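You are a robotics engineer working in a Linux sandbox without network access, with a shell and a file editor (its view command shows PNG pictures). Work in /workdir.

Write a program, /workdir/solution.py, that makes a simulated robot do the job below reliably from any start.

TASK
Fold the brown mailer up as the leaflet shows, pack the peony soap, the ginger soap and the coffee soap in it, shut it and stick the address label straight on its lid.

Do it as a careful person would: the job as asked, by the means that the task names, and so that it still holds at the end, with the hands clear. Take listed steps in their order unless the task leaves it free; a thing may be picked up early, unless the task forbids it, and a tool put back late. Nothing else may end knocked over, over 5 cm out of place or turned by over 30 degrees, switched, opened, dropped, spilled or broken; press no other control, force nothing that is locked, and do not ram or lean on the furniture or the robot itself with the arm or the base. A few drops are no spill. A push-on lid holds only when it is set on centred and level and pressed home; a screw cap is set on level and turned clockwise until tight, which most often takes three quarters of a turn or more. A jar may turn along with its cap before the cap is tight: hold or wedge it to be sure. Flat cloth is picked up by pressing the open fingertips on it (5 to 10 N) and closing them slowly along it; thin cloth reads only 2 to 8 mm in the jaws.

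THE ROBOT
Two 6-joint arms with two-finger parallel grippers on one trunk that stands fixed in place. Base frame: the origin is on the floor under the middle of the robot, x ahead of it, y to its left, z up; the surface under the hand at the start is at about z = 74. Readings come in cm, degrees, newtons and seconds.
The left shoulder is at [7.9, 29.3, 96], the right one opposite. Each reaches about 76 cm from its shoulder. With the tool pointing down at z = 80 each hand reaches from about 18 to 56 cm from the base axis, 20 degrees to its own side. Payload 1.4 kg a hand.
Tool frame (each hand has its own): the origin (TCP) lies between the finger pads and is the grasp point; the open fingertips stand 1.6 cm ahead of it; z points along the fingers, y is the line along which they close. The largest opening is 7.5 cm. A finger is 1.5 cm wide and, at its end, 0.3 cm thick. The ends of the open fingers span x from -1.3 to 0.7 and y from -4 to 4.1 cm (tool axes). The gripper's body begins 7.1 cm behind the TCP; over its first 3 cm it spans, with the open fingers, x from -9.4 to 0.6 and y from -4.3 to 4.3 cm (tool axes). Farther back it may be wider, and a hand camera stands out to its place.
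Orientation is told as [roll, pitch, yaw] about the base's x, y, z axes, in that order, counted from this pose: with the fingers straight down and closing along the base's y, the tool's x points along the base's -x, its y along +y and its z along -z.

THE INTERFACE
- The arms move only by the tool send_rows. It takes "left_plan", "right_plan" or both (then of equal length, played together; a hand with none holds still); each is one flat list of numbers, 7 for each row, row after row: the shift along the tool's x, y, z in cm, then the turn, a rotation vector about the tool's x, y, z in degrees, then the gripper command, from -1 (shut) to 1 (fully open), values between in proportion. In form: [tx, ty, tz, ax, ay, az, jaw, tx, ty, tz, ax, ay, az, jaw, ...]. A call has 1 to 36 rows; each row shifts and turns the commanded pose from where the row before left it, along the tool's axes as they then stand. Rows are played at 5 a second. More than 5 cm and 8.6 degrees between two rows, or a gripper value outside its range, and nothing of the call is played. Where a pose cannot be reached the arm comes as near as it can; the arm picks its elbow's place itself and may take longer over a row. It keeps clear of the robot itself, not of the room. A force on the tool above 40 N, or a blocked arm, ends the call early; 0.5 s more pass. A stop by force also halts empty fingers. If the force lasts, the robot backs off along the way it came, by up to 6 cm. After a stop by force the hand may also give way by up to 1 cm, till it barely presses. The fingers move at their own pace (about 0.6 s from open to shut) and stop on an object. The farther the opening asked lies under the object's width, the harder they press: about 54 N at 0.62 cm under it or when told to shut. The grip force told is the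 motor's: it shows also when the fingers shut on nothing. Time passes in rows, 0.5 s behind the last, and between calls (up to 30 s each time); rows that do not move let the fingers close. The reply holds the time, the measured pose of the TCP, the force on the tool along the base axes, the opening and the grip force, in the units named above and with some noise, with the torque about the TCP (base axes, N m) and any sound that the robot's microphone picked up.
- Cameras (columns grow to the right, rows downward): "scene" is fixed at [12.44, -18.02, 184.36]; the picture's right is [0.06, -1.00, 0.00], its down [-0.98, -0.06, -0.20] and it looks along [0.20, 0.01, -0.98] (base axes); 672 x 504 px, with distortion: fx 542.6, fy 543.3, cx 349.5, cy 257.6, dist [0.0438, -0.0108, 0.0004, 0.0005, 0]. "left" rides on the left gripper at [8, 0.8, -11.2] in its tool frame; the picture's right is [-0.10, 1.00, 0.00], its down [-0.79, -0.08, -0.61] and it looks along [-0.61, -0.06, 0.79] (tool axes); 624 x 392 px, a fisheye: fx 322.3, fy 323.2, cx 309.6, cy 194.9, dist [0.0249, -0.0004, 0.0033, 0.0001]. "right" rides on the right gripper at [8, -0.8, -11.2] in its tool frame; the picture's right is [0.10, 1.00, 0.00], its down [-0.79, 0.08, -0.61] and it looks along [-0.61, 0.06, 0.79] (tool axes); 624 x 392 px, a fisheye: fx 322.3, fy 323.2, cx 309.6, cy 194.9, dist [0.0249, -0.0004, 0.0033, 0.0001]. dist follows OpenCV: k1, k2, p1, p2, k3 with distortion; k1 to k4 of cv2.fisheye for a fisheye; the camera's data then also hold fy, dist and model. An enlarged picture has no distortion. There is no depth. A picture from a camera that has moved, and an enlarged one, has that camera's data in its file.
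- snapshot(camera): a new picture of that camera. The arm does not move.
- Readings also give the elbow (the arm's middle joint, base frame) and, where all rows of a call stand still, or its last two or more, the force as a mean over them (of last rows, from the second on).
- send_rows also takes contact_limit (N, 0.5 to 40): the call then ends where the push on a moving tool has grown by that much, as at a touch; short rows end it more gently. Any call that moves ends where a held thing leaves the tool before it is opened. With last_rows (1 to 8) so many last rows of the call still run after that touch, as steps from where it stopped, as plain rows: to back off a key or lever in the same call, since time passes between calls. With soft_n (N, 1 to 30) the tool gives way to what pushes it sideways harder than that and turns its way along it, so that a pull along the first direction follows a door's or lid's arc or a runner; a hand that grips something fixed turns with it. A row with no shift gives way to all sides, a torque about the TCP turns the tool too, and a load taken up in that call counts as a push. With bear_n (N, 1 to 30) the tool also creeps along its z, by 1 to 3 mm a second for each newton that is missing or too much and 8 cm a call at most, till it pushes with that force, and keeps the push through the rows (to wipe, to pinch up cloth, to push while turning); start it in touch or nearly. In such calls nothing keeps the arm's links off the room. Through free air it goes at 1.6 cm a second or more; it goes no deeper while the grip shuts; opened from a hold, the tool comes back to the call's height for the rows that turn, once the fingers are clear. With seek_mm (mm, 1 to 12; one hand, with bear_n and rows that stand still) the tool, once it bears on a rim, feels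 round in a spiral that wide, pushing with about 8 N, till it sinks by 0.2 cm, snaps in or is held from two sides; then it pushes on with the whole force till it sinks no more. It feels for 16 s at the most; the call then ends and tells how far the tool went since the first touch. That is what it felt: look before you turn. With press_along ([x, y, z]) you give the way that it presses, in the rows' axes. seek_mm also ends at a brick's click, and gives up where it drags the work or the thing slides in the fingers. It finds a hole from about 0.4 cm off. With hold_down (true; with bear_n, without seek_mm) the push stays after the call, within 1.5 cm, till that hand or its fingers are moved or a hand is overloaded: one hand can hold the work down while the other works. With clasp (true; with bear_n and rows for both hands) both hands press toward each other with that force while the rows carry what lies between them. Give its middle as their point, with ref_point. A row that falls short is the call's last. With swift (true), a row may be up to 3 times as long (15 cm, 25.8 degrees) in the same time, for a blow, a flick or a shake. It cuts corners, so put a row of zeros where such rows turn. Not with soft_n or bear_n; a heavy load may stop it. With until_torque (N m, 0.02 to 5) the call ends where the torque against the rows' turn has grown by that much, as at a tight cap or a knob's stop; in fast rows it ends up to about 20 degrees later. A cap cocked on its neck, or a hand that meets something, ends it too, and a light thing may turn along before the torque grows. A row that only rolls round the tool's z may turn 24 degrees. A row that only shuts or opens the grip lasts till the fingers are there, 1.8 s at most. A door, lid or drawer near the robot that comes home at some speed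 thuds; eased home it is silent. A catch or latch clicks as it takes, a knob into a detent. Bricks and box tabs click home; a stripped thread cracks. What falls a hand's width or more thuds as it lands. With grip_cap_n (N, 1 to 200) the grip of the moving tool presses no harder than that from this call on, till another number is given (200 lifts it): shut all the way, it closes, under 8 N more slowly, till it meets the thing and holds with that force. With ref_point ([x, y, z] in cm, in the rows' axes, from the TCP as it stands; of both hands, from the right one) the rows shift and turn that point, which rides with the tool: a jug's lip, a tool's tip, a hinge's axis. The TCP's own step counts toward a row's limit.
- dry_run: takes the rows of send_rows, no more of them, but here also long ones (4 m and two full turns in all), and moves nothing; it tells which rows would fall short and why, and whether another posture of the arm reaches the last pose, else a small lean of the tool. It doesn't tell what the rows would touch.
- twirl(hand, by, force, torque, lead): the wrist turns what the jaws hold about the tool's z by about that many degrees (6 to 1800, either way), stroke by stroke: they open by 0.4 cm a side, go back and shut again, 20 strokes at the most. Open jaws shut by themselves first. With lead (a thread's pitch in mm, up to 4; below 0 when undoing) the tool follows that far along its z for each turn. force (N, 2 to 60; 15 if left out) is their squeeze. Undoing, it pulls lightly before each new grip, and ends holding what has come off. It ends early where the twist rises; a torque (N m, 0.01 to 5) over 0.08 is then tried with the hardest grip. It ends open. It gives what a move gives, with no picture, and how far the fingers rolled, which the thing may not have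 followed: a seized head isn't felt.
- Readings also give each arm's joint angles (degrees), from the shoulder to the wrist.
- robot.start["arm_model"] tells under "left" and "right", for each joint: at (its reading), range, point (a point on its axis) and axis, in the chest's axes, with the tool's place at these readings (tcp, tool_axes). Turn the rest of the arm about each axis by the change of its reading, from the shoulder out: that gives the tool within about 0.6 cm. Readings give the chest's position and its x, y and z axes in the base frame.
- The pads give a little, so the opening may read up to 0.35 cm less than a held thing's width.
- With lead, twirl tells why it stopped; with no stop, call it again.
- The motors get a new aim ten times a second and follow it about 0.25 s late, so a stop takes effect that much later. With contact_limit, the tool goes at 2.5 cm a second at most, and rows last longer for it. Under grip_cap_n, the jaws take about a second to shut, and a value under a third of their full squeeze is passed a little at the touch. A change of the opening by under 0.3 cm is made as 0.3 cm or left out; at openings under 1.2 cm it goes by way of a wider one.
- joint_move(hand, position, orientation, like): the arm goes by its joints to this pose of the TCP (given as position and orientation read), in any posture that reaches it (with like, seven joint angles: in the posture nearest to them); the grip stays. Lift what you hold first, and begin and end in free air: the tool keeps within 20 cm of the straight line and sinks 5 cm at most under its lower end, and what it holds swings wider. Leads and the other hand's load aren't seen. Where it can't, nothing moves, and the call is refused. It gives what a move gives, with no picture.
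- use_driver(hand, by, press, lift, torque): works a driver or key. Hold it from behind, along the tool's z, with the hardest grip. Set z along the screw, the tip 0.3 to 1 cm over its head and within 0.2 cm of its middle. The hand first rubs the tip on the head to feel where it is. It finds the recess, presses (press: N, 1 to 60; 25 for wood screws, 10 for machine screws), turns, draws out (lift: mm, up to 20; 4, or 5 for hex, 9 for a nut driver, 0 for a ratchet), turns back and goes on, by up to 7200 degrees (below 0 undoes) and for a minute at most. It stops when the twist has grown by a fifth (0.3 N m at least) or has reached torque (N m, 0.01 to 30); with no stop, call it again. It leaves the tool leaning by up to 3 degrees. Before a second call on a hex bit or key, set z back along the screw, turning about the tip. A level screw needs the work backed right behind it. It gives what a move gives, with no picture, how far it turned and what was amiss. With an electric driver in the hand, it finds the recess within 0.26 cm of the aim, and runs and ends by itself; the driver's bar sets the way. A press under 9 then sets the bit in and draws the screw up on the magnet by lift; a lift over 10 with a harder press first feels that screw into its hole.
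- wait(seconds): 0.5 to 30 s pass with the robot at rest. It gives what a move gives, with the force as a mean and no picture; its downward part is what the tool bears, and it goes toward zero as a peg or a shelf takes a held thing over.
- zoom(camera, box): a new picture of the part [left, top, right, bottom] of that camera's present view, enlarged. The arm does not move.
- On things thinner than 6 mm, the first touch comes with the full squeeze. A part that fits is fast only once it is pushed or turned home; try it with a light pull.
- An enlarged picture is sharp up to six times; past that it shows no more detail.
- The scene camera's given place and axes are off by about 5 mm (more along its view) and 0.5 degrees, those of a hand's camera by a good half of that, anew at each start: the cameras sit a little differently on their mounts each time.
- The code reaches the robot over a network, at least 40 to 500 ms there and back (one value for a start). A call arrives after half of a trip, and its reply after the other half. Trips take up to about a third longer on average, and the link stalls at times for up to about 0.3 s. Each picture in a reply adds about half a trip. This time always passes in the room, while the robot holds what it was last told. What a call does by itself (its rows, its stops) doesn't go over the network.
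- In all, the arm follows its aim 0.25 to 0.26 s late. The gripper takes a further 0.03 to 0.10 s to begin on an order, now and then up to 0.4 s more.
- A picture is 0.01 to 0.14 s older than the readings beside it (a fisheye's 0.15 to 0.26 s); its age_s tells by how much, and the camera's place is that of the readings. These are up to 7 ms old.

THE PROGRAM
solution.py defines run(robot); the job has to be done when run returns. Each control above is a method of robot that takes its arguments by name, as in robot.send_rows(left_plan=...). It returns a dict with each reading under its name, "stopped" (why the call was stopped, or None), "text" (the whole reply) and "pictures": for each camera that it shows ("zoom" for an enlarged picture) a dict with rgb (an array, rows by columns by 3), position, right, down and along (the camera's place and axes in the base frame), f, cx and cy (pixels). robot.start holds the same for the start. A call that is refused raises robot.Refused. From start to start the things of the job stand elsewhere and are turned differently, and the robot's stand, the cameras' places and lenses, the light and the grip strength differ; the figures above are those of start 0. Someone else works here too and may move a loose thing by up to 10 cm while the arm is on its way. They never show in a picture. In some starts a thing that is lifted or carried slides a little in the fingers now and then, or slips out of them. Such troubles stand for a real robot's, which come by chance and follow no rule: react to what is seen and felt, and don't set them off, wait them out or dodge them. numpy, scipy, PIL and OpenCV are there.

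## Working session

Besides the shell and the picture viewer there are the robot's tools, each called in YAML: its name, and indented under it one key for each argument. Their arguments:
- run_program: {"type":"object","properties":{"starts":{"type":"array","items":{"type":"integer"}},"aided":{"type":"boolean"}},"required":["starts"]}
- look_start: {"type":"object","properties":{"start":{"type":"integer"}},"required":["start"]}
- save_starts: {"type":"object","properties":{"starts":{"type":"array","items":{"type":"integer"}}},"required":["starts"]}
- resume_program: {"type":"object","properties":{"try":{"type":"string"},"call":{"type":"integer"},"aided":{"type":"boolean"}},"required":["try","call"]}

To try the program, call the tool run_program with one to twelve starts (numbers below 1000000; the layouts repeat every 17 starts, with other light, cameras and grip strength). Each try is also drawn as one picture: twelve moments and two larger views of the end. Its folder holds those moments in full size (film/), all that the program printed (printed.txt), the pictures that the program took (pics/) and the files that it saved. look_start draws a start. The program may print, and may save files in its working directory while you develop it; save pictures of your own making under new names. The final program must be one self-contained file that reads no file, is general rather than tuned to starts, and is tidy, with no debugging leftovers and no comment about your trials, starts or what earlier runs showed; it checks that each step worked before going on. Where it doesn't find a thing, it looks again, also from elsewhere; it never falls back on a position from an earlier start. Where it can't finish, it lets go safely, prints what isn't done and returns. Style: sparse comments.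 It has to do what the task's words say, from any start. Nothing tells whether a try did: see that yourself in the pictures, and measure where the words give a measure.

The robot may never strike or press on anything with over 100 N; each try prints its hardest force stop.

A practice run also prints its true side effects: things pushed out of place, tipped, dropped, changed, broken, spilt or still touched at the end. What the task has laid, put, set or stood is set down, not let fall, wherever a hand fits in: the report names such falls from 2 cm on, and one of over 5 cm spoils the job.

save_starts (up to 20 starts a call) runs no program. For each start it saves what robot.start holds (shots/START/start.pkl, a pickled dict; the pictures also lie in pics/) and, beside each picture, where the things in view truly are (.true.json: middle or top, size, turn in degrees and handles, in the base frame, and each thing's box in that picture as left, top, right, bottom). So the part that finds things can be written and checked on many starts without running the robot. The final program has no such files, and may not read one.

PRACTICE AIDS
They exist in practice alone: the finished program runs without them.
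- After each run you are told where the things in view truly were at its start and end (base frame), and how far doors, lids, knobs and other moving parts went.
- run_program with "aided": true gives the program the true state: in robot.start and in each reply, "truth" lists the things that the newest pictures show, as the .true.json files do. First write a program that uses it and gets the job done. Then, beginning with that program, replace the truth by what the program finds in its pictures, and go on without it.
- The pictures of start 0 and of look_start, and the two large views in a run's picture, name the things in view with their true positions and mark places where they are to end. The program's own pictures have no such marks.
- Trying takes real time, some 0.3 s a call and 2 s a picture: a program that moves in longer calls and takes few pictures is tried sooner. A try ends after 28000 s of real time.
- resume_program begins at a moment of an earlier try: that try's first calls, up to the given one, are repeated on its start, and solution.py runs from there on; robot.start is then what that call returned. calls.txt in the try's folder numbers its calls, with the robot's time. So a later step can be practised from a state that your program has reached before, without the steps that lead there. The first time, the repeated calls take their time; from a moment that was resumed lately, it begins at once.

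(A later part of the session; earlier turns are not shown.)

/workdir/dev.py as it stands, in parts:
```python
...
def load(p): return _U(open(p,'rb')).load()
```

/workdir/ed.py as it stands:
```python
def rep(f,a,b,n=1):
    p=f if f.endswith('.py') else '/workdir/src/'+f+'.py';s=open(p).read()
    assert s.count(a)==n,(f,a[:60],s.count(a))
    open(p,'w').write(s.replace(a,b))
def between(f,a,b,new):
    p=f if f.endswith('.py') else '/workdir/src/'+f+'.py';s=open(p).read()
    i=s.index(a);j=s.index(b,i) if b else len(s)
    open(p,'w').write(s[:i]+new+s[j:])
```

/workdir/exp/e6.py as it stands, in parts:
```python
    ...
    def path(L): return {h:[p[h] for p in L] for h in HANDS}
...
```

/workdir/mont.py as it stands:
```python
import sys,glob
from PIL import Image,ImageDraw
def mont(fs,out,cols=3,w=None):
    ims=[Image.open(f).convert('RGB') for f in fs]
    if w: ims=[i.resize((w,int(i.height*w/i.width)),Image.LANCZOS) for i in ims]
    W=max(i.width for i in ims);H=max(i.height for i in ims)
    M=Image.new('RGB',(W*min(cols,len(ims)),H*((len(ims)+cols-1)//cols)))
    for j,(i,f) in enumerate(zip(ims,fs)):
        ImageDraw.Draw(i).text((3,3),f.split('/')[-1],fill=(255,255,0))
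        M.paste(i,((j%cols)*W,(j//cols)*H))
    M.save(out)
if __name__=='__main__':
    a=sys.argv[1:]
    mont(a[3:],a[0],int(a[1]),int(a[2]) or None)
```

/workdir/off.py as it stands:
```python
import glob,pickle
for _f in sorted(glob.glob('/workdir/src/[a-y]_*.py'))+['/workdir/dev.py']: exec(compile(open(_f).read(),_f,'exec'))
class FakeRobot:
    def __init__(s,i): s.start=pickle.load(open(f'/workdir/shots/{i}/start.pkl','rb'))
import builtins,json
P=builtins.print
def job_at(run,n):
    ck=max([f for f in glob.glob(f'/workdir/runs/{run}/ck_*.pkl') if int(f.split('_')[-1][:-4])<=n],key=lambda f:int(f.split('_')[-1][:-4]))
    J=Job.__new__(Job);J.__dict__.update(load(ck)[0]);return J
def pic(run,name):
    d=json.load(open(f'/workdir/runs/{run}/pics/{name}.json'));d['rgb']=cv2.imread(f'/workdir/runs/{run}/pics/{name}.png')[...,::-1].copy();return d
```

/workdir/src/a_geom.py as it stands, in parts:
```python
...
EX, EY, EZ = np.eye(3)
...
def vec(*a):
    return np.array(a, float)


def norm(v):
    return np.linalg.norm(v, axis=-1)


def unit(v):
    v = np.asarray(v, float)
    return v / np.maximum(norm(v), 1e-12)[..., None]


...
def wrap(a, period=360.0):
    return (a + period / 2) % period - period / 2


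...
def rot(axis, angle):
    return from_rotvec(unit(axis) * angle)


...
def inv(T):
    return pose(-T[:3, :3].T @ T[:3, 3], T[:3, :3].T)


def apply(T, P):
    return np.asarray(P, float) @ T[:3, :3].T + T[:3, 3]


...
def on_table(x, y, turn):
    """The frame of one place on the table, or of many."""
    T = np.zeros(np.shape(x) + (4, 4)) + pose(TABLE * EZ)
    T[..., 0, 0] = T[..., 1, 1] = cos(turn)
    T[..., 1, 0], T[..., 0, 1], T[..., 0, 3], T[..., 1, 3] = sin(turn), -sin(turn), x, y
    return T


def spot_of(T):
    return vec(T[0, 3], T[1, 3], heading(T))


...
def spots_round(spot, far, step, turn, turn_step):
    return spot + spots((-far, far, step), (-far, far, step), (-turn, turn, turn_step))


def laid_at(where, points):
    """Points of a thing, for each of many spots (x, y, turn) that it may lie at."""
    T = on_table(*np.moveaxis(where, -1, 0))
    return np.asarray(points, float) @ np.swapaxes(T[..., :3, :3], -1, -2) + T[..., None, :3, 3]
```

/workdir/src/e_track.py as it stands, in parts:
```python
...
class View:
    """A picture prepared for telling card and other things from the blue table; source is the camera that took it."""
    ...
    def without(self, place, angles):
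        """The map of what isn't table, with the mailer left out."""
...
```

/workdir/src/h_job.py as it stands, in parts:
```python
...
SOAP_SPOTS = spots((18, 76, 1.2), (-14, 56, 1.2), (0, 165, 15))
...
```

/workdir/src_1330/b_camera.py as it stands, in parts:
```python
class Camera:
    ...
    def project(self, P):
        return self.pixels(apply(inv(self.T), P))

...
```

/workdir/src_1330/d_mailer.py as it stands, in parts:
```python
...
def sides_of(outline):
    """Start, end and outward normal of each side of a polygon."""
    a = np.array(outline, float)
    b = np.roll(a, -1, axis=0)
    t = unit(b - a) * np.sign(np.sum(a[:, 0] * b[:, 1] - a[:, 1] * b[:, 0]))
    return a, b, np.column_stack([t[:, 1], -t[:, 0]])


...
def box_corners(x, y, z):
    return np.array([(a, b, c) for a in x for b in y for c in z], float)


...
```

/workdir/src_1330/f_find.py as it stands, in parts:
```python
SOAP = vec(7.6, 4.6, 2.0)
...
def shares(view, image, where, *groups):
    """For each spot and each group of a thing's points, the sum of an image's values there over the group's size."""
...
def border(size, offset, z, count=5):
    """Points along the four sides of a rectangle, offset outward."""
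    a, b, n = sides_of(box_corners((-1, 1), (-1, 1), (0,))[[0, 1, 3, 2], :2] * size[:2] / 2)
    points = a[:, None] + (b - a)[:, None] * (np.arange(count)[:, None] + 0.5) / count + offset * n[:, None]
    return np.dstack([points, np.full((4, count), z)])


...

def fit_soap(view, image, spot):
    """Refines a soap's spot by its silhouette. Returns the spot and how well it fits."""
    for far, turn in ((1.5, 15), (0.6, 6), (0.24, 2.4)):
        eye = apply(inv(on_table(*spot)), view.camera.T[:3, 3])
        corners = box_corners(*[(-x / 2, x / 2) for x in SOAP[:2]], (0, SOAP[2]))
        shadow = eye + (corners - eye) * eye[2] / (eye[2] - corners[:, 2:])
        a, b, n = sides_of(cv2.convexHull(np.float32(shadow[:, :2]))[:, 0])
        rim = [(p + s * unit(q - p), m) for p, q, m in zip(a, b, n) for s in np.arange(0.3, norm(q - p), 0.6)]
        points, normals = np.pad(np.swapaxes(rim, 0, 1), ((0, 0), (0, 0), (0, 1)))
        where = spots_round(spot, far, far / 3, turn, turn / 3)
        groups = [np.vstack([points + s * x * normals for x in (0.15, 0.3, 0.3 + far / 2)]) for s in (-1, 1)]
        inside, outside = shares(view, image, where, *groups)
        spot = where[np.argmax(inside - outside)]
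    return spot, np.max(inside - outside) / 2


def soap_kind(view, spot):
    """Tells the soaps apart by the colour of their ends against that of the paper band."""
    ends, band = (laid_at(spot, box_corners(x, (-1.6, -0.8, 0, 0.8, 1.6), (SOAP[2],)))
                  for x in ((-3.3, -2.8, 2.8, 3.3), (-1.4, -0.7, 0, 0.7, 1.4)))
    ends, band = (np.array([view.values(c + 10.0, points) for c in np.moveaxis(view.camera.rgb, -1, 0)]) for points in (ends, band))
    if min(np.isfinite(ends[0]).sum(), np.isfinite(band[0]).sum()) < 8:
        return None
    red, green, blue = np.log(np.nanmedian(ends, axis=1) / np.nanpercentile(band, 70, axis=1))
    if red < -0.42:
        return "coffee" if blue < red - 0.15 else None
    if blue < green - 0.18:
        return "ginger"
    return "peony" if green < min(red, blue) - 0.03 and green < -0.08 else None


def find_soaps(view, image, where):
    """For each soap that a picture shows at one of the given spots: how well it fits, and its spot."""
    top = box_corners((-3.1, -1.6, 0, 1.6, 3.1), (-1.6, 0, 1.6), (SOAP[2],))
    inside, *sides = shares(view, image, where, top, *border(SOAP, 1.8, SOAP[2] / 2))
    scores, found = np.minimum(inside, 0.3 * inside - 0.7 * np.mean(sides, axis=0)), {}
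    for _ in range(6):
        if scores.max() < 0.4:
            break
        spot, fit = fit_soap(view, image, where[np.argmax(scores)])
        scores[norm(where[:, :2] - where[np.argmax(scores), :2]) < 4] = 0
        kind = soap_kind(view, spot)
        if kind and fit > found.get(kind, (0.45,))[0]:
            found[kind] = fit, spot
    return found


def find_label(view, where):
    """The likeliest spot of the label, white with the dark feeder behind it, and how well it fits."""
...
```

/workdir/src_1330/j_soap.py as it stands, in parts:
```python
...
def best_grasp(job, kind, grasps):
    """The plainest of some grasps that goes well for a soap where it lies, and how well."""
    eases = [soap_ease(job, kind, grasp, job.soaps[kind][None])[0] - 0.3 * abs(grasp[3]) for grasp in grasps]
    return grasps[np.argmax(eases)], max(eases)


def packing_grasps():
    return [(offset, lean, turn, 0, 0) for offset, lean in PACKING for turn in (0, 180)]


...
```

View /tmp/m.png

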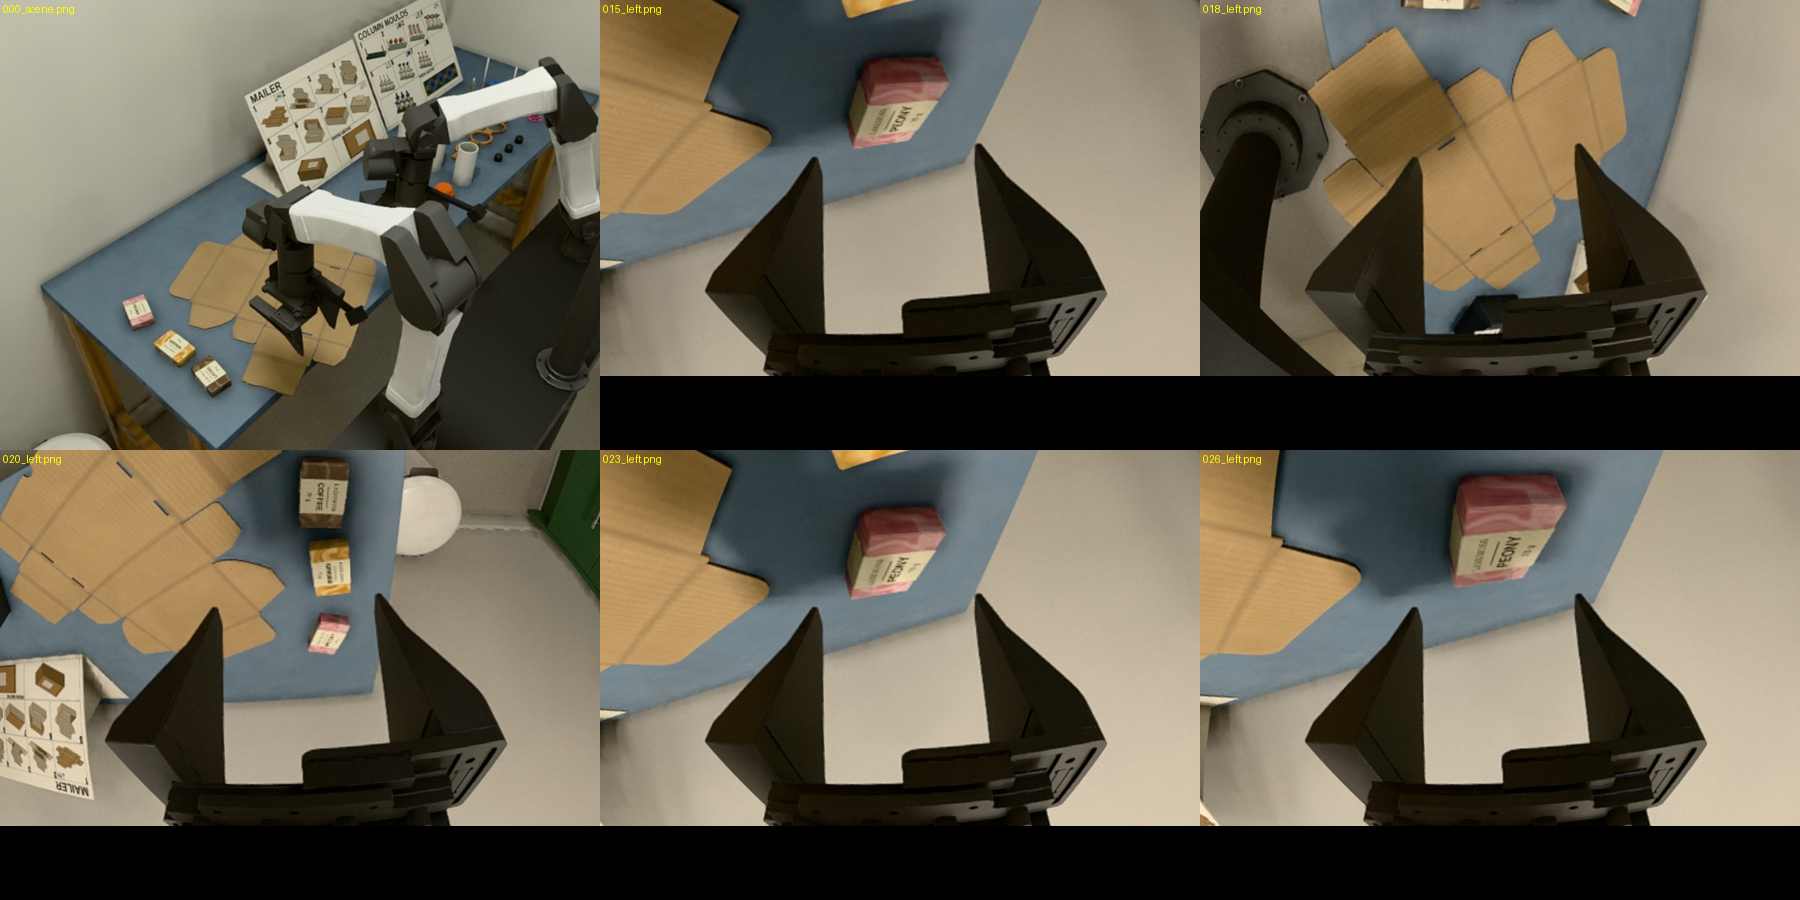

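```bash
cd /workdir && sed -n 1,110p src/e_track.py; ls runs/088_start12/pics | grep -n "27[0-9]_\|28[0-9]_" | grep png
```

```text
def signed(image):
    return np.clip(2 * image - 1, -1, 1)


class View:
    """A picture prepared for telling card and other things from the blue table; source is the camera that took it."""

    def __init__(self, source, picture, arms):
        self.source = source
        self.camera = Camera(picture)
        self.given = self.camera.T
        self.q = arms[source].kin.solve(self.given @ inv(arms[source].eye))[0] if source in HANDS else None
        smooth = cv2.GaussianBlur(self.camera.rgb.astype(np.float32), (0, 0), 0.8)
        self.warm = (smooth[..., 0] - smooth[..., 2]) / (smooth.sum(axis=2) + 60)
        self.light = np.log(smooth.sum(axis=2) + 40)
        self.camera.T = arms[source].camera_pose(self.q)[0] if source in HANDS else self.given
        self.mask_robot(arms, 45 if source in HANDS else 200)
        clear = self.hidden == 0
        red = np.log((smooth[..., 0] + 15) / (smooth[..., 2] + 15))
        red -= np.percentile(red[clear], 10)
        self.glare = self.light - np.percentile(self.light[clear & (red < 0.06)], 70)
        self.foreign = signed(np.maximum(red - 0.06, 0.4 * (self.glare - 0.3)) / 0.28)

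    def values(self, image, points):
        """An image's values at points in the room; NaN where they are out of view."""
        uv = self.camera.project(points)
        u, v = np.moveaxis(np.int32(np.clip(uv + 0.5, 0, self.camera.size - 1)), -1, 0)
        return np.where(self.camera.inside(uv) & (self.hidden[v, u] == 0), image[v, u], np.nan)

    def without(self, place, angles):
        """The map of what isn't table, with the mailer left out."""
        image, points = self.foreign.copy(), apply(inv(self.camera.T) @ place, edge_points(angles, 0.25))
        for k in range(len(NAMES)):
            ahead = points[(EDGE_PANEL == k) & (unit(points)[:, 2] > 0.2)]
            if len(ahead):
                cv2.fillPoly(image, [np.int32(self.camera.pixels(ahead))], 0.0)
        return image

    def mask_robot(self, arms, beyond):
        """Marks where the robot is in the picture, as far as it is nearer than beyond."""
        cam = self.camera
        mask = np.zeros(cam.rgb.shape[:2], np.uint8)
        for hand in HANDS:
            arm = arms[hand]
            T = arm.at if hand != self.source else cam.T @ inv(nudged(arm.eye, arm.error[Arm.MOUNT]))
            parts = [apply(T, part) for part in hand_parts(hand, arm.width)]
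            if hand == self.source:
                parts = parts[:5]
            else:
                joints = arm.kin.joints(arm.q)[0]
                cube = box_corners(*[(-3.3, 3.3)] * 3)
                parts += [np.vstack([a + cube, b + cube]) for a, b in zip(joints[1:4], joints[2:5])]
            for part in parts:
                local = apply(inv(cam.T), np.vstack([part, (part[:, None] + part).reshape(-1, 3) / 2]))
                if local[:, 2].min() > -2 and norm(local).min() < beyond:
                    cv2.fillConvexPoly(mask, cv2.convexHull(np.int32(cam.pixels(local))), 1)
        self.hidden = cv2.dilate(mask, np.ones((7, 7), np.uint8))

    def along(self, image, uv, normal, offsets):
        grid = np.float32(uv[:, None] + normal[:, None] * offsets[:, None])
        return cv2.remap(image, grid[..., 0], grid[..., 1], cv2.INTER_LINEAR, borderMode=cv2.BORDER_REPLICATE)


def find_fingertip(rgb, guess):
    """The pixel of a dark fingertip against a bright ground, or None."""
    u, v = np.int32(guess)
    patch = np.float32(rgb[v - 18:v + 26, u - 20:u + 20].max(axis=2))
    patch = cv2.resize(patch, None, fx=4, fy=4, interpolation=cv2.INTER_CUBIC)
    dark, bright = np.percentile(patch[-24:], 15), np.median(patch[:64])
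    if bright < 1.8 * dark + 20:
        return None
    labels = cv2.connectedComponents(np.uint8(patch < (dark + bright) / 2))[1]
    ys, xs = np.nonzero(labels == np.bincount(labels[-16:].ravel(), minlength=2)[1:].argmax() + 1)
    end = ys < ys.min() + 16
    if ys.min() == 0 or np.ptp(xs[end]) > 40:
        return None
    return vec(u - 20, v - 18) + (vec(xs[end].mean(), ys.min()) + 0.5) / 4 - 0.5


def visible_edges(camera, place, angles):
    """The mailer's edges that a camera sees: pixel, normal, slopes of the pixel's offset, and their kind."""
    folded = fold(angles)
    frames = np.array([place @ folded[name] for name in NAMES])
    eye = camera.T[:3, 3]
    R = frames[EDGE_PANEL, :3, :3]
    middle = dot(R, (EDGE_POINT + CARD / 2 * EZ)[:, None]) + frames[EDGE_PANEL, :3, 3]
    outward, up = dot(R, EDGE_NORMAL[:, None]), R[:, :, 2]
    facing = dot(unit(eye - middle), up)
    P = middle + up * np.sign(facing)[:, None] * CARD / 2
    uv = camera.project(P)
    keep = camera.inside(uv, 5) & (np.abs(facing) > 0.12) & ((P - eye) @ camera.T[:3, 2] > 2)
    index = np.flatnonzero(keep)
    t = hits(frames, eye, P[index] - 0.15 * outward[index])
    t[np.arange(len(index)), EDGE_PANEL[index]] = np.inf
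    index = index[t.min(axis=1) > 1]
    P, uv, outward, up = P[index], uv[index], outward[index], up[index]
    tangent = unit(camera.project(P + 0.05 * np.cross(up, outward)) - uv)
    normal = tangent[:, ::-1] * (1, -1)
    normal *= np.sign(dot(normal, camera.project(P + 0.05 * outward) - uv))[:, None]
    push = np.column_stack([dot(camera.project(P + 0.02 * e) - uv, normal) / 0.02 for e in np.eye(3)])
    aside = unit(push)
    against_card = np.isfinite(hits(frames, eye, P + 0.5 * aside).min(axis=1))

    def turning(point, axes):
        return np.radians(np.cross(P - point, push) @ axes.T)

    creases = np.zeros((len(P), len(CREASES)))
    for k, name in enumerate(CREASES):
130:278_left.png
132:279_right.png
134:288_left.png
136:289_right.png
```

```bash
cd /workdir && ls runs/088_start12/pics/*png | awk -F/ '{print $4}' | tr '\n' ' '; head -c 600 runs/088_start12/calls.txt; grep -n "snapshot" runs/088_start12/calls.txt | awk -F: '{print $2}' | head -100 | tail -30
```

```text
000_left.png 000_right.png 000_scene.png 003_left.png 004_right.png 007_left.png 008_right.png 010_left.png 012_right.png 015_left.png 016_right.png 018_left.png 019_right.png 022_left.png 023_right.png 028_left.png 039_left.png 050_left.png 051_right.png 058_left.png 059_right.png 062_left.png 063_right.png 069_left.png 070_right.png 073_left.png 074_right.png 076_left.png 077_right.png 080_left.png 081_right.png 083_left.png 084_right.png 088_right.png 099_right.png 103_left.png 110_left.png 113_left.png 121_left.png 123_left.png 124_right.png 130_left.png 131_right.png 135_right.png 142_right.png 144_right.png 151_right.png 155_left.png 156_right.png 168_left.png 170_right.png 182_left.png 183_right.png 197_left.png 198_right.png 201_left.png 202_right.png 213_left.png 214_right.png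 217_left.png 218_right.png 230_left.png 231_right.png 252_left.png 278_left.png 279_right.png 288_left.png 289_right.png 294_right.png 315_left.png 316_right.png 319_left.png 321_left.png 323_left.png 326_left.png 328_left.png 330_left.png 332_left.png 334_left.png 337_left.png 339_left.png 341_left.png 343_left.png 345_left.png 348_left.png 350_left.png 352_left.png 354_left.png 356_left.png 359_left.png 361_left.png 363_left.png 365_left.png 367_left.png 369_left.png 372_left.png 374_left.png 376_left.png 378_left.png 380_left.png 382_left.png 385_left.png 387_left.png 389_left.png 391_left.png 393_left.png 395_left.png 398_left.png 400_left.png 402_left.png 404_left.png 1 1.0 s send_rows
2 3.4 s send_rows
3 3.8 s snapshot
4 4.2 s snapshot
5 7.5 s send_rows
6 7.8 s snapshot
7 8.3 s snapshot
8 12.3 s send_rows
9 12.6 s snapshot
10 13.0 s snapshot
11 21.8 s send_rows
12 22.1 s snapshot
13 22.6 s snapshot
14 25.7 s send_rows
15 26.0 s snapshot
16 26.4 s snapshot
17 29.8 s send_rows
18 30.1 s snapshot
19 30.5 s snapshot
20 45.3 s send_rows
21 50.6 s send_rows
22 50.9 s snapshot
23 53.3 s send_rows
24 55.3 s send_rows
25 57.4 s send_rows
26 61.0 s send_rows
27 63.0 s send_rows
28 65.1 s send_rows
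29 73.1 s send_rows
30 73.5 s snapshot
31 75.8 s send_rows
32 77.9 s 279 667.5 s snapshot
281 674.1 s snapshot
283 683.1 s snapshot
285 689.7 s snapshot
287 698.8 s snapshot
289 705.3 s snapshot
291 714.7 s snapshot
293 721.2 s snapshot
295 730.5 s snapshot
297 737.0 s snapshot
299 746.2 s snapshot
301 752.8 s snapshot
303 762.6 s snapshot
305 769.1 s snapshot
307 778.2 s snapshot
309 784.8 s snapshot
311 794.1 s snapshot
313 800.7 s snapshot
315 810.0 s snapshot
317 816.6 s snapshot
319 825.9 s snapshot
321 832.5 s snapshot
323 841.9 s snapshot
325 848.6 s snapshot
327 857.7 s snapshot
329 864.2 s snapshot
331 873.7 s snapshot
333 880.2 s snapshot
335 889.3 s snapshot
337 895.9 s snapshot
```

```bash
cd /workdir && python3 mont.py /tmp/m.png 3 620 runs/088_start12/pics/{315_left,316_right,319_left,321_left,323_left,328_left}.png
```

```text
(no output)
```

View /tmp/m.png

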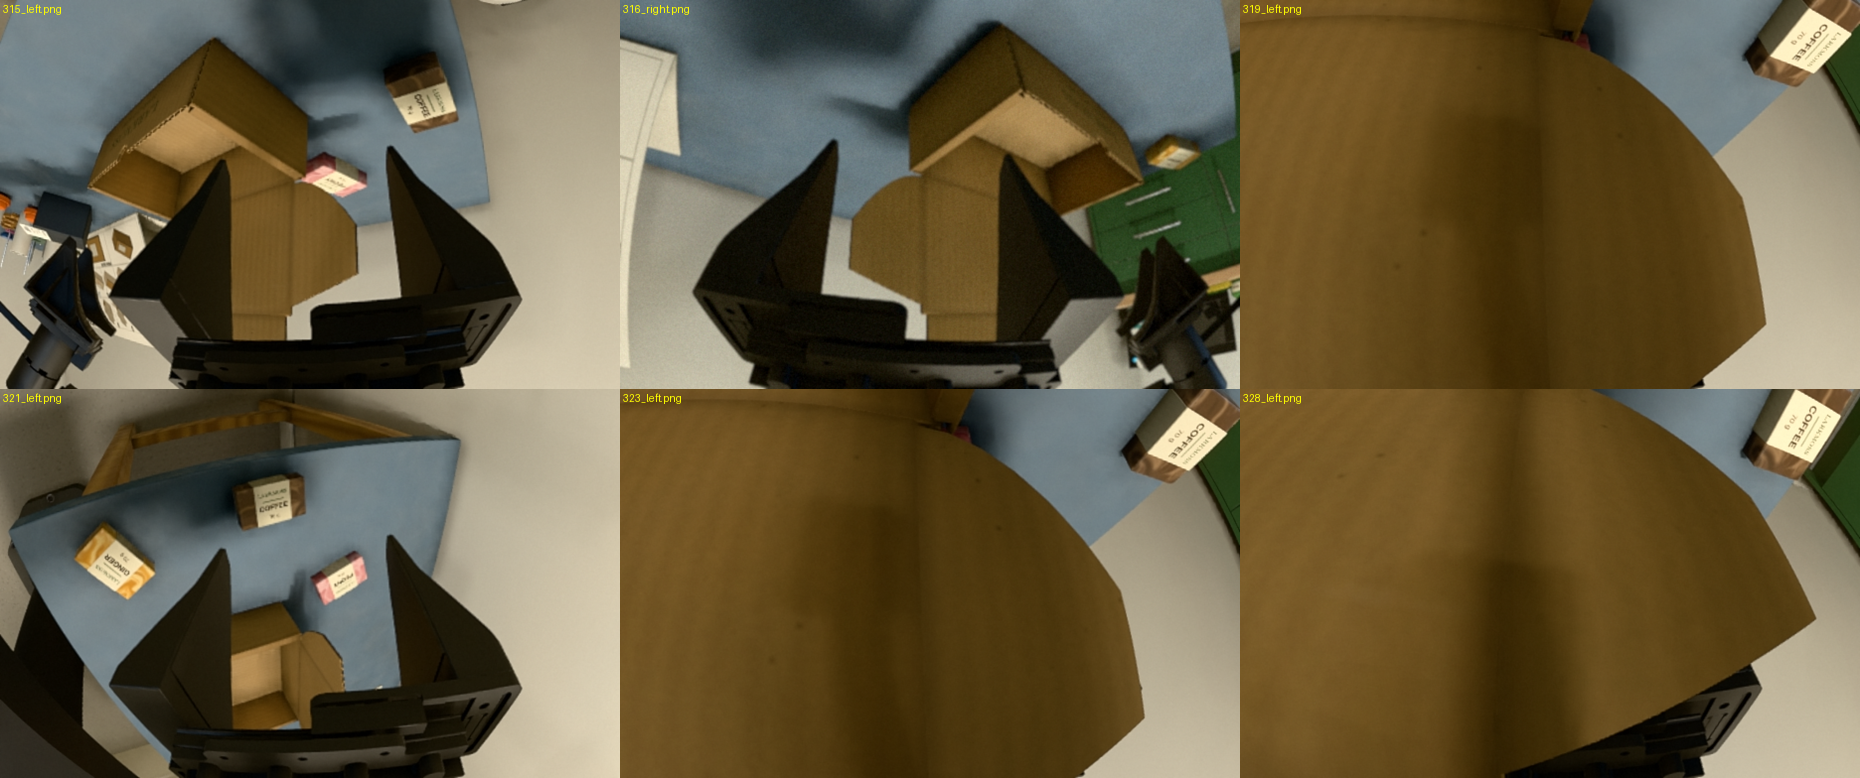

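```bash
cd /workdir && cat > /tmp/t.py <<'E'
exec(open('/workdir/off.py').read())
J=job_at('088_start14',10)
ims=[]
for n in ('015_left','023_left','026_left'):
    v=View('left',pic('088_start14',n),J.arms)
    im=v.without(J.place,J.angles)
    sp=J.soaps['peony']
    f=find_soaps(v,im,spots_round(sp,13.2,1.2,90,15))
    P(n,f, fit_soap(v,im,sp))
    o=np.dstack([np.uint8((im+1)*127)]*3); o[v.hidden>0]//=3
    rgb=v.camera.rgb[...,::-1].copy()
    for s,c in ((sp,(0,255,0)),(fit_soap(v,im,sp)[0],(0,0,255)),(vec(70.5,37.5,162),(255,0,0))):
        for p in v.camera.project(laid_at(s,box_corners(*[(-x/2,x/2) for x in SOAP[:2]],(0,SOAP[2])))):
            cv2.circle(o,tuple(np.int32(p)),2,c,-1);cv2.circle(rgb,tuple(np.int32(p)),2,c,-1)
    ims.append(np.vstack([rgb,o]))
cv2.imwrite('/tmp/m.png',np.hstack(ims))
P(J.arms['left'].error.round(2))
J=job_at('088_start12',272)
P(J.soaps,spot_of(J.place),J.angles)
for k in J.soaps: P(k,best_grasp(J,k,packing_grasps()))
J.track.place=on_table(39,-2,0)
for k in J.soaps: P(k,best_grasp(J,k,packing_grasps()))
E
python3 /tmp/t.py; grep -n "peony\|ginger\|coffee" runs/088_start12/log.txt | cut -c1-200 | head -20; cat runs/088_start14/printed.txt | cut -c1-300 | head -5
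```

```text
015_left {} (array([ 71.48,  36.92, 158.  ]), np.float32(0.5389756))
023_left {} (array([ 71.48,  36.88, 158.8 ]), np.float32(0.5353993))
026_left {'peony': (np.float32(0.49298778), array([ 71.48,  36.98, 159.  ]))} (array([ 71.56,  36.92, 158.  ]), np.float32(0.49641827))
[-0.1  -0.56  2.1   0.84  0.5  -0.55 -0.64 -0.01  0.17 -0.03 -0.11  0.    0.8  -0.69  0.06 -0.12  0.11 -0.01  0.01 -0.01  0.   -0.04  0.03 -0.04  0.02  0.06  0.18 -0.01  0.06 -0.05]
{'peony': array([56.52, 18.48, 16.4 ]), 'ginger': array([ 29.5,  30. , -60. ]), 'coffee': array([47.5, 32. ,  0. ])} [40.61  9.93  4.81] {'front': np.float64(88.04481782771394), 'back': np.float64(89.13783887363867), 'lid': np.float64(-0.1308165338109401), 'tuck': np.float64(0.046853090378013544), 'left outer': np.float64(89.82399075176156), 'left top': np.float64(89.95884723316556), 'left inner': np.float64(89.93775374479192), 'left front ear': np.float64(90.00024721504707), 'left back ear': np.float64(89.99773439504341), 'left wing': np.float64(-0.07898921071750821), 'right outer': np.float64(90.02036287807344), 'right top': np.float64(89.98435609927448), 'right inner': np.float64(89.96769854507814), 'right front ear': np.float64(90.00053121102603), 'right back ear': np.float64(90.00061097964839), 'right wing': np.float64(-0.0911160639765289)}
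peony ((-1.8, 17, 0, 0, 0), np.float64(-1.4050756723308488))
ginger ((0, 30, 0, 0, 0), np.float64(14.0))
coffee ((-1.8, 17, 0, 0, 0), np.float64(1.5497591047508763))
peony ((-1.2, 22, 0, 0, 0), np.float64(0.089043080556781))
ginger ((0, 30, 0, 0, 0), np.float64(14.0))
coffee ((0, 30, 0, 0, 0), np.float64(14.0))
2:found [ 37.56   0.98 -17.71] {'peony': array([56.5, 18.5, 16.4]), 'ginger': array([26.7, 31.3, 59.6]), 'coffee': array([41., 30., 88.])} [ 37.4  -39.38  22.2 ] 19.5 37.5
5:coffee (0, 15, 0, 0, 0) [-0.28 -0.26 -6.6 ] 0.53 M[0.8 0.4] -0  
9:ginger (0, 4, 0, 0, 0) [-0.5 -0.18 -1.2 ] 0.78 M[0.8 0.4] -0  
<run_path>.Failed: no room could be made for the work
```

View /tmp/m.png

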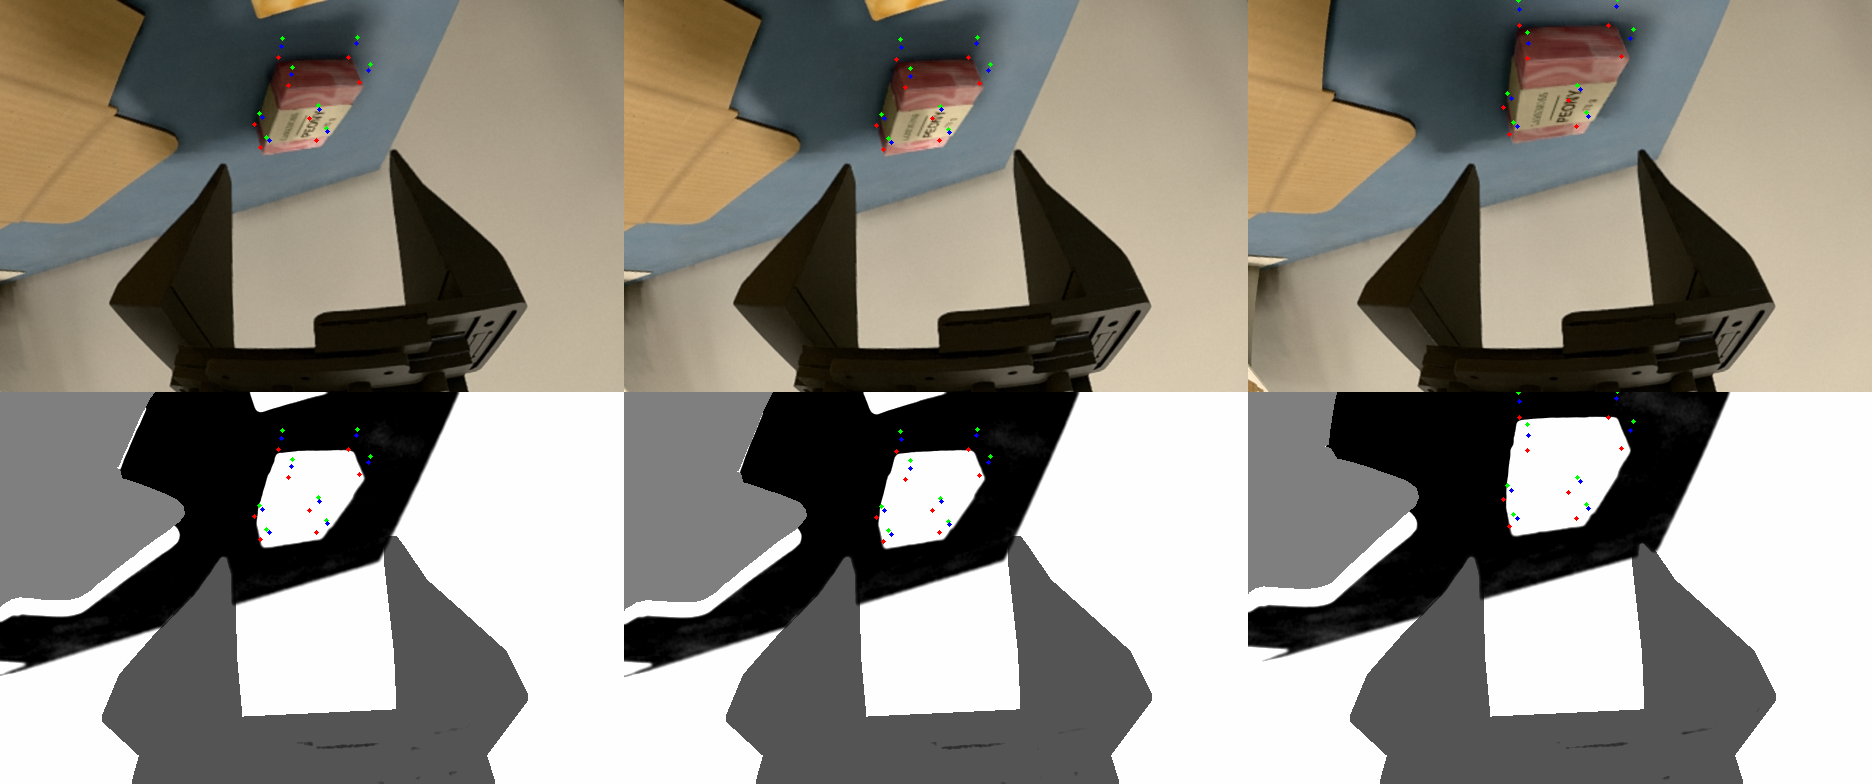

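```bash
cd /workdir && cp -r src src_1430 && cat > /tmp/e.py <<'E'
exec(open('/workdir/ed.py').read())
between('f_find','def fit_soap(','def soap_kind(','''def fit_soap(view, image, spot):
    """Refines a soap's spot by its silhouette, whose size tells how far off it is. Returns the spot, its height and the fit."""
    corners, height = box_corners(*[(-x / 2, x / 2) for x in SOAP[:2]], (0, SOAP[2])), 0.0
    for far, turn in ((1.5, 15), (1.0, 8), (0.6, 6), (0.24, 2.4)):
        eye = apply(inv(on_table(*spot)), view.camera.T[:3, 3]) - height * EZ
        shadow = eye + (corners - eye) * eye[2] / (eye[2] - corners[:, 2:])
        a, b, n = sides_of(cv2.convexHull(np.float32(shadow[:, :2]))[:, 0])
        rim = [(p + s * unit(q - p), m) for p, q, m in zip(a, b, n) for s in np.arange(0.3, norm(q - p), 0.6)]
        points, normals = np.pad(np.swapaxes(rim, 0, 1), ((0, 0), (0, 0), (0, 1)))
        groups = [np.vstack([points + s * x * normals for x in (0.15, 0.3, 0.3 + far / 2)]) for s in (-1, 1)]
        options = []
        for rise in (-far / 2, 0, far / 2):
            where = spots_round(spot + rot(EZ, spot[2]) @ eye * (1, 1, 0) * rise / eye[2], far, far / 3, turn, turn / 3)
            inside, outside = shares(view, image, where, *[group + (height + rise) * EZ for group in groups])
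            fits = (inside - outside) / 2 - 0.02 * (height + rise) ** 2
            options.append((where[np.argmax(fits)], height + rise, fits.max()))
        spot, height, fit = max(options, key=lambda option: option[2])
    return spot, height, fit


''')
rep('f_find','def soap_kind(view, spot):','def soap_kind(view, spot, height):')
rep('f_find','(-1.6, -0.8, 0, 0.8, 1.6), (SOAP[2],)))','(-1.6, -0.8, 0, 0.8, 1.6), (SOAP[2] + height,)))')
rep('f_find','spot, fit = fit_soap(view','spot, height, fit = fit_soap(view')
rep('f_find','kind = soap_kind(view, spot)','kind = soap_kind(view, spot, height)')
E
python3 /tmp/e.py; cat ed.py; cat dev.py | head -80; cat > /tmp/t.py <<'E'
exec(open('/workdir/off.py').read())
import time
J=job_at('088_start14',10)
ims=[]
for n in ('015_left','023_left','026_left','020_left'):
    v=View('left',pic('088_start14',n),J.arms)
    im=v.without(J.place,J.angles)
    sp=J.soaps['peony'];t=time.time()
    f=find_soaps(v,im,spots_round(sp,13.2,1.2,90,15))
    P(n,f, fit_soap(v,im,sp),time.time()-t)
E
python3 /tmp/t.py
```

```text
def rep(f,a,b,n=1):
    p=f if f.endswith('.py') else '/workdir/src/'+f+'.py';s=open(p).read()
    assert s.count(a)==n,(f,a[:60],s.count(a))
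    open(p,'w').write(s.replace(a,b))
def between(f,a,b,new):
    p=f if f.endswith('.py') else '/workdir/src/'+f+'.py';s=open(p).read()
    i=s.index(a);j=s.index(b,i) if b else len(s)
    open(p,'w').write(s[:i]+new+s[j:])
# development helpers (not part of the final program)
import pickle, time as _time, json as _json, os as _os
np.set_printoptions(precision=2, suppress=True, linewidth=200)
LONG={'left front ear':'left front ear','right front ear':'right front ear','left back ear':'left back ear','right back ear':'right back ear','left outer wall':'left outer','right outer wall':'right outer','left wall top':'left top','right wall top':'right top','left inner wall':'left inner','right inner wall':'right inner','front wall':'front','back wall':'back','lid':'lid','tuck flap':'tuck','left lid wing':'left wing','right lid wing':'right wing'}
def short(n): return ''.join(w[0] for w in n.split()) if ' ' in n else n[0].upper()
def truth_of(reply): return {t['name']:t for t in reply.get('truth',[]) or []}
def true_angles(reply): return {LONG[n[13:]]:t['now'] for n,t in truth_of(reply).items() if n[13:] in LONG and 'now' in t}
def true_box(reply):
    t=truth_of(reply).get('brown mailer')
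    if not t: return None
    B=on_table(*t['centre'][:2],t['yaw']+90)
    ax=[np.cross(t2['axis'],EZ) if n[13:]=='front wall' else None for n,t2 in truth_of(reply).items() if n[13:]=='front wall']
    return B
def fmt_angles(a): return ' '.join(f'{short(k)}{v:.0f}' for k,v in sorted(a.items()) if abs(v)>=.5)
def notes_of(r): return ' '.join('|'+l[:170] for l in r.get('text','').split('\n') if l.strip() and not l.startswith(('time','left_','right_','chest','left joints','right joints','stops so far')))
def overlay(view,path=None,arms=None):
    im=np.ascontiguousarray(view.camera.rgb.copy())
    if view.hidden is not None:
        cs,_=cv2.findContours(view.hidden,cv2.RETR_LIST,cv2.CHAIN_APPROX_NONE);cv2.drawContours(im,cs,-1,(255,0,255),1)
    im=cv2.resize(im,None,fx=2,fy=2,interpolation=cv2.INTER_CUBIC)
    for uv,n,d,w in zip(*getattr(view,'last',[])):
        c=(0,255,0) if w>.2 and abs(d)<1.5 else (255,0,0)
        cv2.circle(im,tuple(np.int32((uv*2+.5)*8)),12,c,-1,cv2.LINE_AA,3)
    if path: cv2.imwrite(path,im[...,::-1])
    return im
class _P(pickle.Pickler):
    def persistent_id(s,o): return o.__name__ if isinstance(o,type) and globals().get(o.__name__) is o and o.__name__!='Rotation' else None
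class _U(pickle.Unpickler):
    def persistent_load(s,n): return globals()[n]
def dump(o,p):
    with open(p,'wb') as f: _P(f).dump(o)
def load(p): return _U(open(p,'rb')).load()
015_left {} (array([ 70.57,  36.85, 161.6 ]), 0.92, np.float32(0.7882484)) 0.4851961135864258
023_left {} (array([ 70.22,  36.84, 160.8 ]), 1.0699999999999998, np.float32(0.90286964)) 0.5621953010559082
026_left {'peony': (np.float32(0.9254511), array([ 70.41,  37.05, 160.8 ]))} (array([ 70.37,  37.05, 160.8 ]), 1.13, np.float32(0.9270633)) 0.3772714138031006
020_left {'peony': (np.float32(0.8652351), array([ 69.31,  37.48, 160.  ])), 'ginger': (np.float32(0.91266614), array([ 55.84,  38.13, 182.33]))} (array([ 69.31,  37.48, 160.  ]), 0.38, np.float32(0.8652351)) 0.42264628410339355
```

```bash
cd /workdir && cat > /tmp/t.py <<'E'
exec(open('/workdir/off.py').read())
import time
J=job_at('088_start14',10)
for n in ('015_left','023_left','026_left','020_left'):
    view=v=View('left',pic('088_start14',n),J.arms)
    image=im=v.without(J.place,J.angles)
    sp=J.soaps['peony'];where=spots_round(sp,13.2,1.2,90,15)
    top = box_corners((-3.1, -1.6, 0, 1.6, 3.1), (-1.6, 0, 1.6), (SOAP[2],))
    inside, *sides = shares(view, image, where, top, *border(SOAP, 1.8, SOAP[2] / 2))
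    scores = np.minimum(inside, 0.3 * inside - 0.7 * np.mean(sides, axis=0))
    for _ in range(3):
        k=np.argmax(scores);r=fit_soap(view,image,where[k])
        P(n,scores[k],where[k],r,soap_kind(view,*r[:2]))
        scores[norm(where[:, :2] - where[k, :2]) < 4] = 0
E
python3 /tmp/t.py
```

```text
015_left 0.6955161 [ 71.06  37.5  220.8 ] (array([ 70.54,  38.75, 197.  ]), 0.32, np.float32(0.2265623)) None
015_left 0.37415856 [74.66 35.1  85.8 ] (array([75.6 , 37.24, 76.13]), -0.3, np.float32(0.40128464)) None
015_left 0.3570958 [ 67.46  47.1  145.8 ] (array([ 68.94,  49.25, 177.2 ]), 0.18, np.float32(0.27732858)) None
023_left 0.6660236 [ 71.06  37.5  220.8 ] (array([ 70.64,  38.63, 191.4 ]), 0.3, np.float32(0.22562099)) None
023_left 0.40815195 [74.66 35.1  70.8 ] (array([76.23, 37.11, 71.4 ]), -0.55, np.float32(0.40608525)) None
023_left 0.33333334 [ 68.66  25.5  115.8 ] (array([ 70.04,  24.  , 112.67]), -0.12, np.float32(0.31776056)) None
026_left 0.6482422 [ 72.26  37.5  160.8 ] (array([ 70.41,  37.05, 160.8 ]), 1.13, np.float32(0.9254511)) peony
026_left 0.37940544 [67.46 37.5  70.8 ] (array([69.08, 36.35, 73.47]), 0.68, np.float32(0.38121265)) None
026_left 0.34059417 [71.06 24.3  85.8 ] (array([ 70.52,  24.13, 115.6 ]), -0.18, np.float32(0.31980714)) None
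020_left 1.0 [ 69.86  37.5  160.8 ] (array([ 69.31,  37.48, 160.  ]), 0.38, np.float32(0.8652351)) peony
020_left 0.8855395 [ 56.66  38.7  190.8 ] (array([ 55.84,  38.13, 182.33]), 0.75, np.float32(0.91266614)) ginger
020_left 0.3130817 [ 65.06  37.5  205.8 ] (array([ 61.63,  38.27, 178.8 ]), 0.42, np.float32(0.31929523)) ginger
```

```bash
cd /workdir && cat > /tmp/e.py <<'E'
exec(open('/workdir/ed.py').read())
between('f_find','def find_soaps(','def find_label(','''def find_soaps(view, image, where):
    """For each soap that a picture shows at one of the given spots: how well it fits, and its spot."""
    top = box_corners((-3.1, -1.6, 0, 1.6, 3.1), (-1.6, 0, 1.6), (SOAP[2],))
    inside, *sides = shares(view, image, where, top, *border(SOAP, 1.8, SOAP[2] / 2))
    scores, found = np.minimum(inside, 0.3 * inside - 0.7 * np.mean(sides, axis=0)), {}
    for _ in range(9):
        if scores.max() < 0.4:
            break
        guess = where[np.argmax(scores)]
        spot, height, fit = fit_soap(view, image, guess)
        alike = np.abs(wrap(where[:, 2] - guess[2], 180)) < (99 if fit > 0.6 else 25)
        scores[alike & (norm(where[:, :2] - guess[:2]) < 4)] = 0
        kind = soap_kind(view, spot, height)
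        if kind and fit > found.get(kind, (0.45,))[0]:
            found[kind] = fit, spot
    return found


''')
E
python3 /tmp/e.py; cat > /tmp/t.py <<'E'
exec(open('/workdir/off.py').read())
import time,os
J=job_at('088_start14',10)
for n in ('015_left','023_left','026_left','020_left'):
    v=View('left',pic('088_start14',n),J.arms)
    im=v.without(J.place,J.angles)
    sp=J.soaps['peony'];t=time.time()
    P(n,find_soaps(v,im,spots_round(sp,13.2,1.2,90,15)),time.time()-t)
seen={}
for f in sorted(glob.glob('/workdir/runs/08*_start*/ck_10.pkl')): seen[f.split('_start')[1].split('/')[0]]=f.split('/')[3]
for k,run in sorted(seen.items(),key=lambda x:int(x[0])):
    try: J=job_at(run,10)
    except Exception as e: P(run,e);continue
    tr={t['name']:t for t in json.load(open(glob.glob(f'/workdir/shots/{k}/pics/*scene.true.json')[0]))} if glob.glob(f'/workdir/shots/{k}/pics/*scene.true.json') else {}
    for n in sorted(glob.glob(f'/workdir/runs/{run}/pics/*_left.png'))[1:4]:
        v=View('left',pic(run,os.path.basename(n)[:-4]),J.arms)
        f=find_soaps(v,v.without(J.place,J.angles),SOAP_SPOTS)
        out=[]
        for kind,(fit,sp) in f.items():
            t=[t for nm,t in tr.items() if kind in nm]
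            out.append(f'{kind} {fit:.2f} '+(str((sp[:2]-t[0]['centre'][:2]).round(1)) if t else str(sp)))
        P(run,os.path.basename(n)[:3],out)
E
ls shots/0 shots/0/pics; python3 /tmp/t.py
```

```text
shots/0:
pics
start.pkl

shots/0/pics:
000_left.json
000_left.png
000_left.true.json
000_right.json
000_right.png
000_right.true.json
000_scene.json
000_scene.png
000_scene.true.json
015_left {'peony': (np.float32(0.8655249), array([ 70.16,  36.88, 161.87]))} 0.647343635559082
023_left {'peony': (np.float32(0.9065948), array([ 70.15,  36.84, 160.8 ]))} 0.757044792175293
026_left {'peony': (np.float32(0.9254511), array([ 70.41,  37.05, 160.8 ]))} 0.2072160243988037
020_left {'peony': (np.float32(0.8652351), array([ 69.31,  37.48, 160.  ])), 'ginger': (np.float32(0.91266614), array([ 55.84,  38.13, 182.33]))} 0.298325777053833Traceback (most recent call last):
  File "/tmp/t.py", line 14, in <module>
    tr={t['name']:t for t in json.load(open(glob.glob(f'/workdir/shots/{k}/pics/*scene.true.json')[0]))} if glob.glob(f'/workdir/shots/{k}/pics/*scene.true.json') else {}
        ~^^^^^^^^
TypeError: string indices must be integers, not 'str'
```

```bash
cd /workdir && head -c 500 shots/0/pics/000_scene.true.json; sed -i "s|for t in json.load(open(glob.glob(f'/workdir/shots/{k}/pics/\*scene.true.json')\[0\]))}|for t in json.load(open(glob.glob(f'/workdir/shots/{k}/pics/*scene.true.json')[0]))['things']}|" /tmp/t.py; python3 /tmp/t.py 2>&1 | tail -40
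```

```text
{"time_s": 0.0, "things": [{"name": "brown mailer", "centre": [45.0, -3.6, 74.1], "size": [21.6, 11.8, 0.3], "yaw": -120.0, "tilt": 0, "foot_top_z": [74.0, 74.3], "box": [233, 161, 323, 262]}, {"name": "peony soap", "centre": [26.4, 17.3, 75.0], "size": [7.6, 4.6, 2.0], "yaw": 1.0, "tilt": 0, "foot_top_z": [74.0, 76.0], "box": [166, 273, 195, 312]}, {"name": "brown mailer inside", "top": [45.4, -3.8, 74.3], "size": [17.2, 9.1], "yaw": -120.0}, {"name": "ginger soap", "centre": [38.5, 25.2, 75.0]015_left {'peony': (np.float32(0.8655249), array([ 70.16,  36.88, 161.87]))} 0.6172361373901367
023_left {'peony': (np.float32(0.9065948), array([ 70.15,  36.84, 160.8 ]))} 0.723844051361084
026_left {'peony': (np.float32(0.9254511), array([ 70.41,  37.05, 160.8 ]))} 0.21809029579162598
020_left {'peony': (np.float32(0.8652351), array([ 69.31,  37.48, 160.  ])), 'ginger': (np.float32(0.91266614), array([ 55.84,  38.13, 182.33]))} 0.30733346939086914
087_start1 003 ['ginger 0.84 [-1.1 -0.6]', 'coffee 0.51 [-0.1  0. ]']
087_start1 007 ['coffee 0.83 [-0.7 -0.1]', 'peony 0.94 [-0.7 -0.7]', 'ginger 0.87 [-0.9 -0.4]']
087_start1 010 ['coffee 0.82 [-0.6 -0.1]']
087_start6 003 ['coffee 0.82 [ 0.  -0.1]', 'ginger 0.93 [-0.6 -0.4]', 'peony 0.50 [ 0.1 -0.1]']
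087_start6 007 ['peony 0.86 [-0.1  0.1]', 'coffee 0.86 [-0.2 -0.3]', 'ginger 0.70 [-0.1 -0.4]']
087_start6 010 ['ginger 0.89 [-0.8 -0.1]', 'coffee 0.87 [ 0.1 -0.4]']
088_start14 003 ['coffee 0.90 [-0.2 -0. ]', 'peony 0.82 [-0.7 -0. ]', 'ginger 0.93 [-1.  -0.3]']
088_start14 007 []
088_start14 010 ['ginger 0.91 [-1.4 -0.3]', 'peony 0.86 [-0.9  0. ]', 'coffee 0.92 [-0.8 -0.3]']
```

```bash
cd /workdir && cat > /tmp/t.py <<'E'
exec(open('/workdir/off.py').read())
import time,os
seen={}
for f in sorted(glob.glob('/workdir/runs/0[78]*_start*/ck_*.pkl')):
    n=int(f.split('_')[-1][:-4])
    if n<20: seen[f.split('_start')[1].split('/')[0]]=f.split('/')[3],n
for k,(run,c) in sorted(seen.items(),key=lambda x:int(x[0])):
    try: J=job_at(run,c)
    except Exception as e: P(run,e);continue
    tr={t['name']:t for t in json.load(open(f'/workdir/shots/{k}/pics/000_scene.true.json'))['things']}
    for n in sorted(glob.glob(f'/workdir/runs/{run}/pics/*_left.png'))[1:4]:
        v=View('left',pic(run,os.path.basename(n)[:-4]),J.arms)
        f=find_soaps(v,v.without(J.place,J.angles),SOAP_SPOTS)
        out=[]
        for kind,(fit,sp) in f.items():
            t=[t for nm,t in tr.items() if kind in nm]
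            out.append(f'{kind} {fit:.2f} '+(str((sp[:2]-t[0]['centre'][:2]).round(1)) if t else str(sp)))
        P(run,os.path.basename(n)[:3],*out)
E
python3 /tmp/t.py 2>&1 | tail -60
```

```text
Traceback (most recent call last):
  File "/tmp/t.py", line 5, in <module>
    n=int(f.split('_')[-1][:-4])
ValueError: invalid literal for int() with base 10: 'closed'
```

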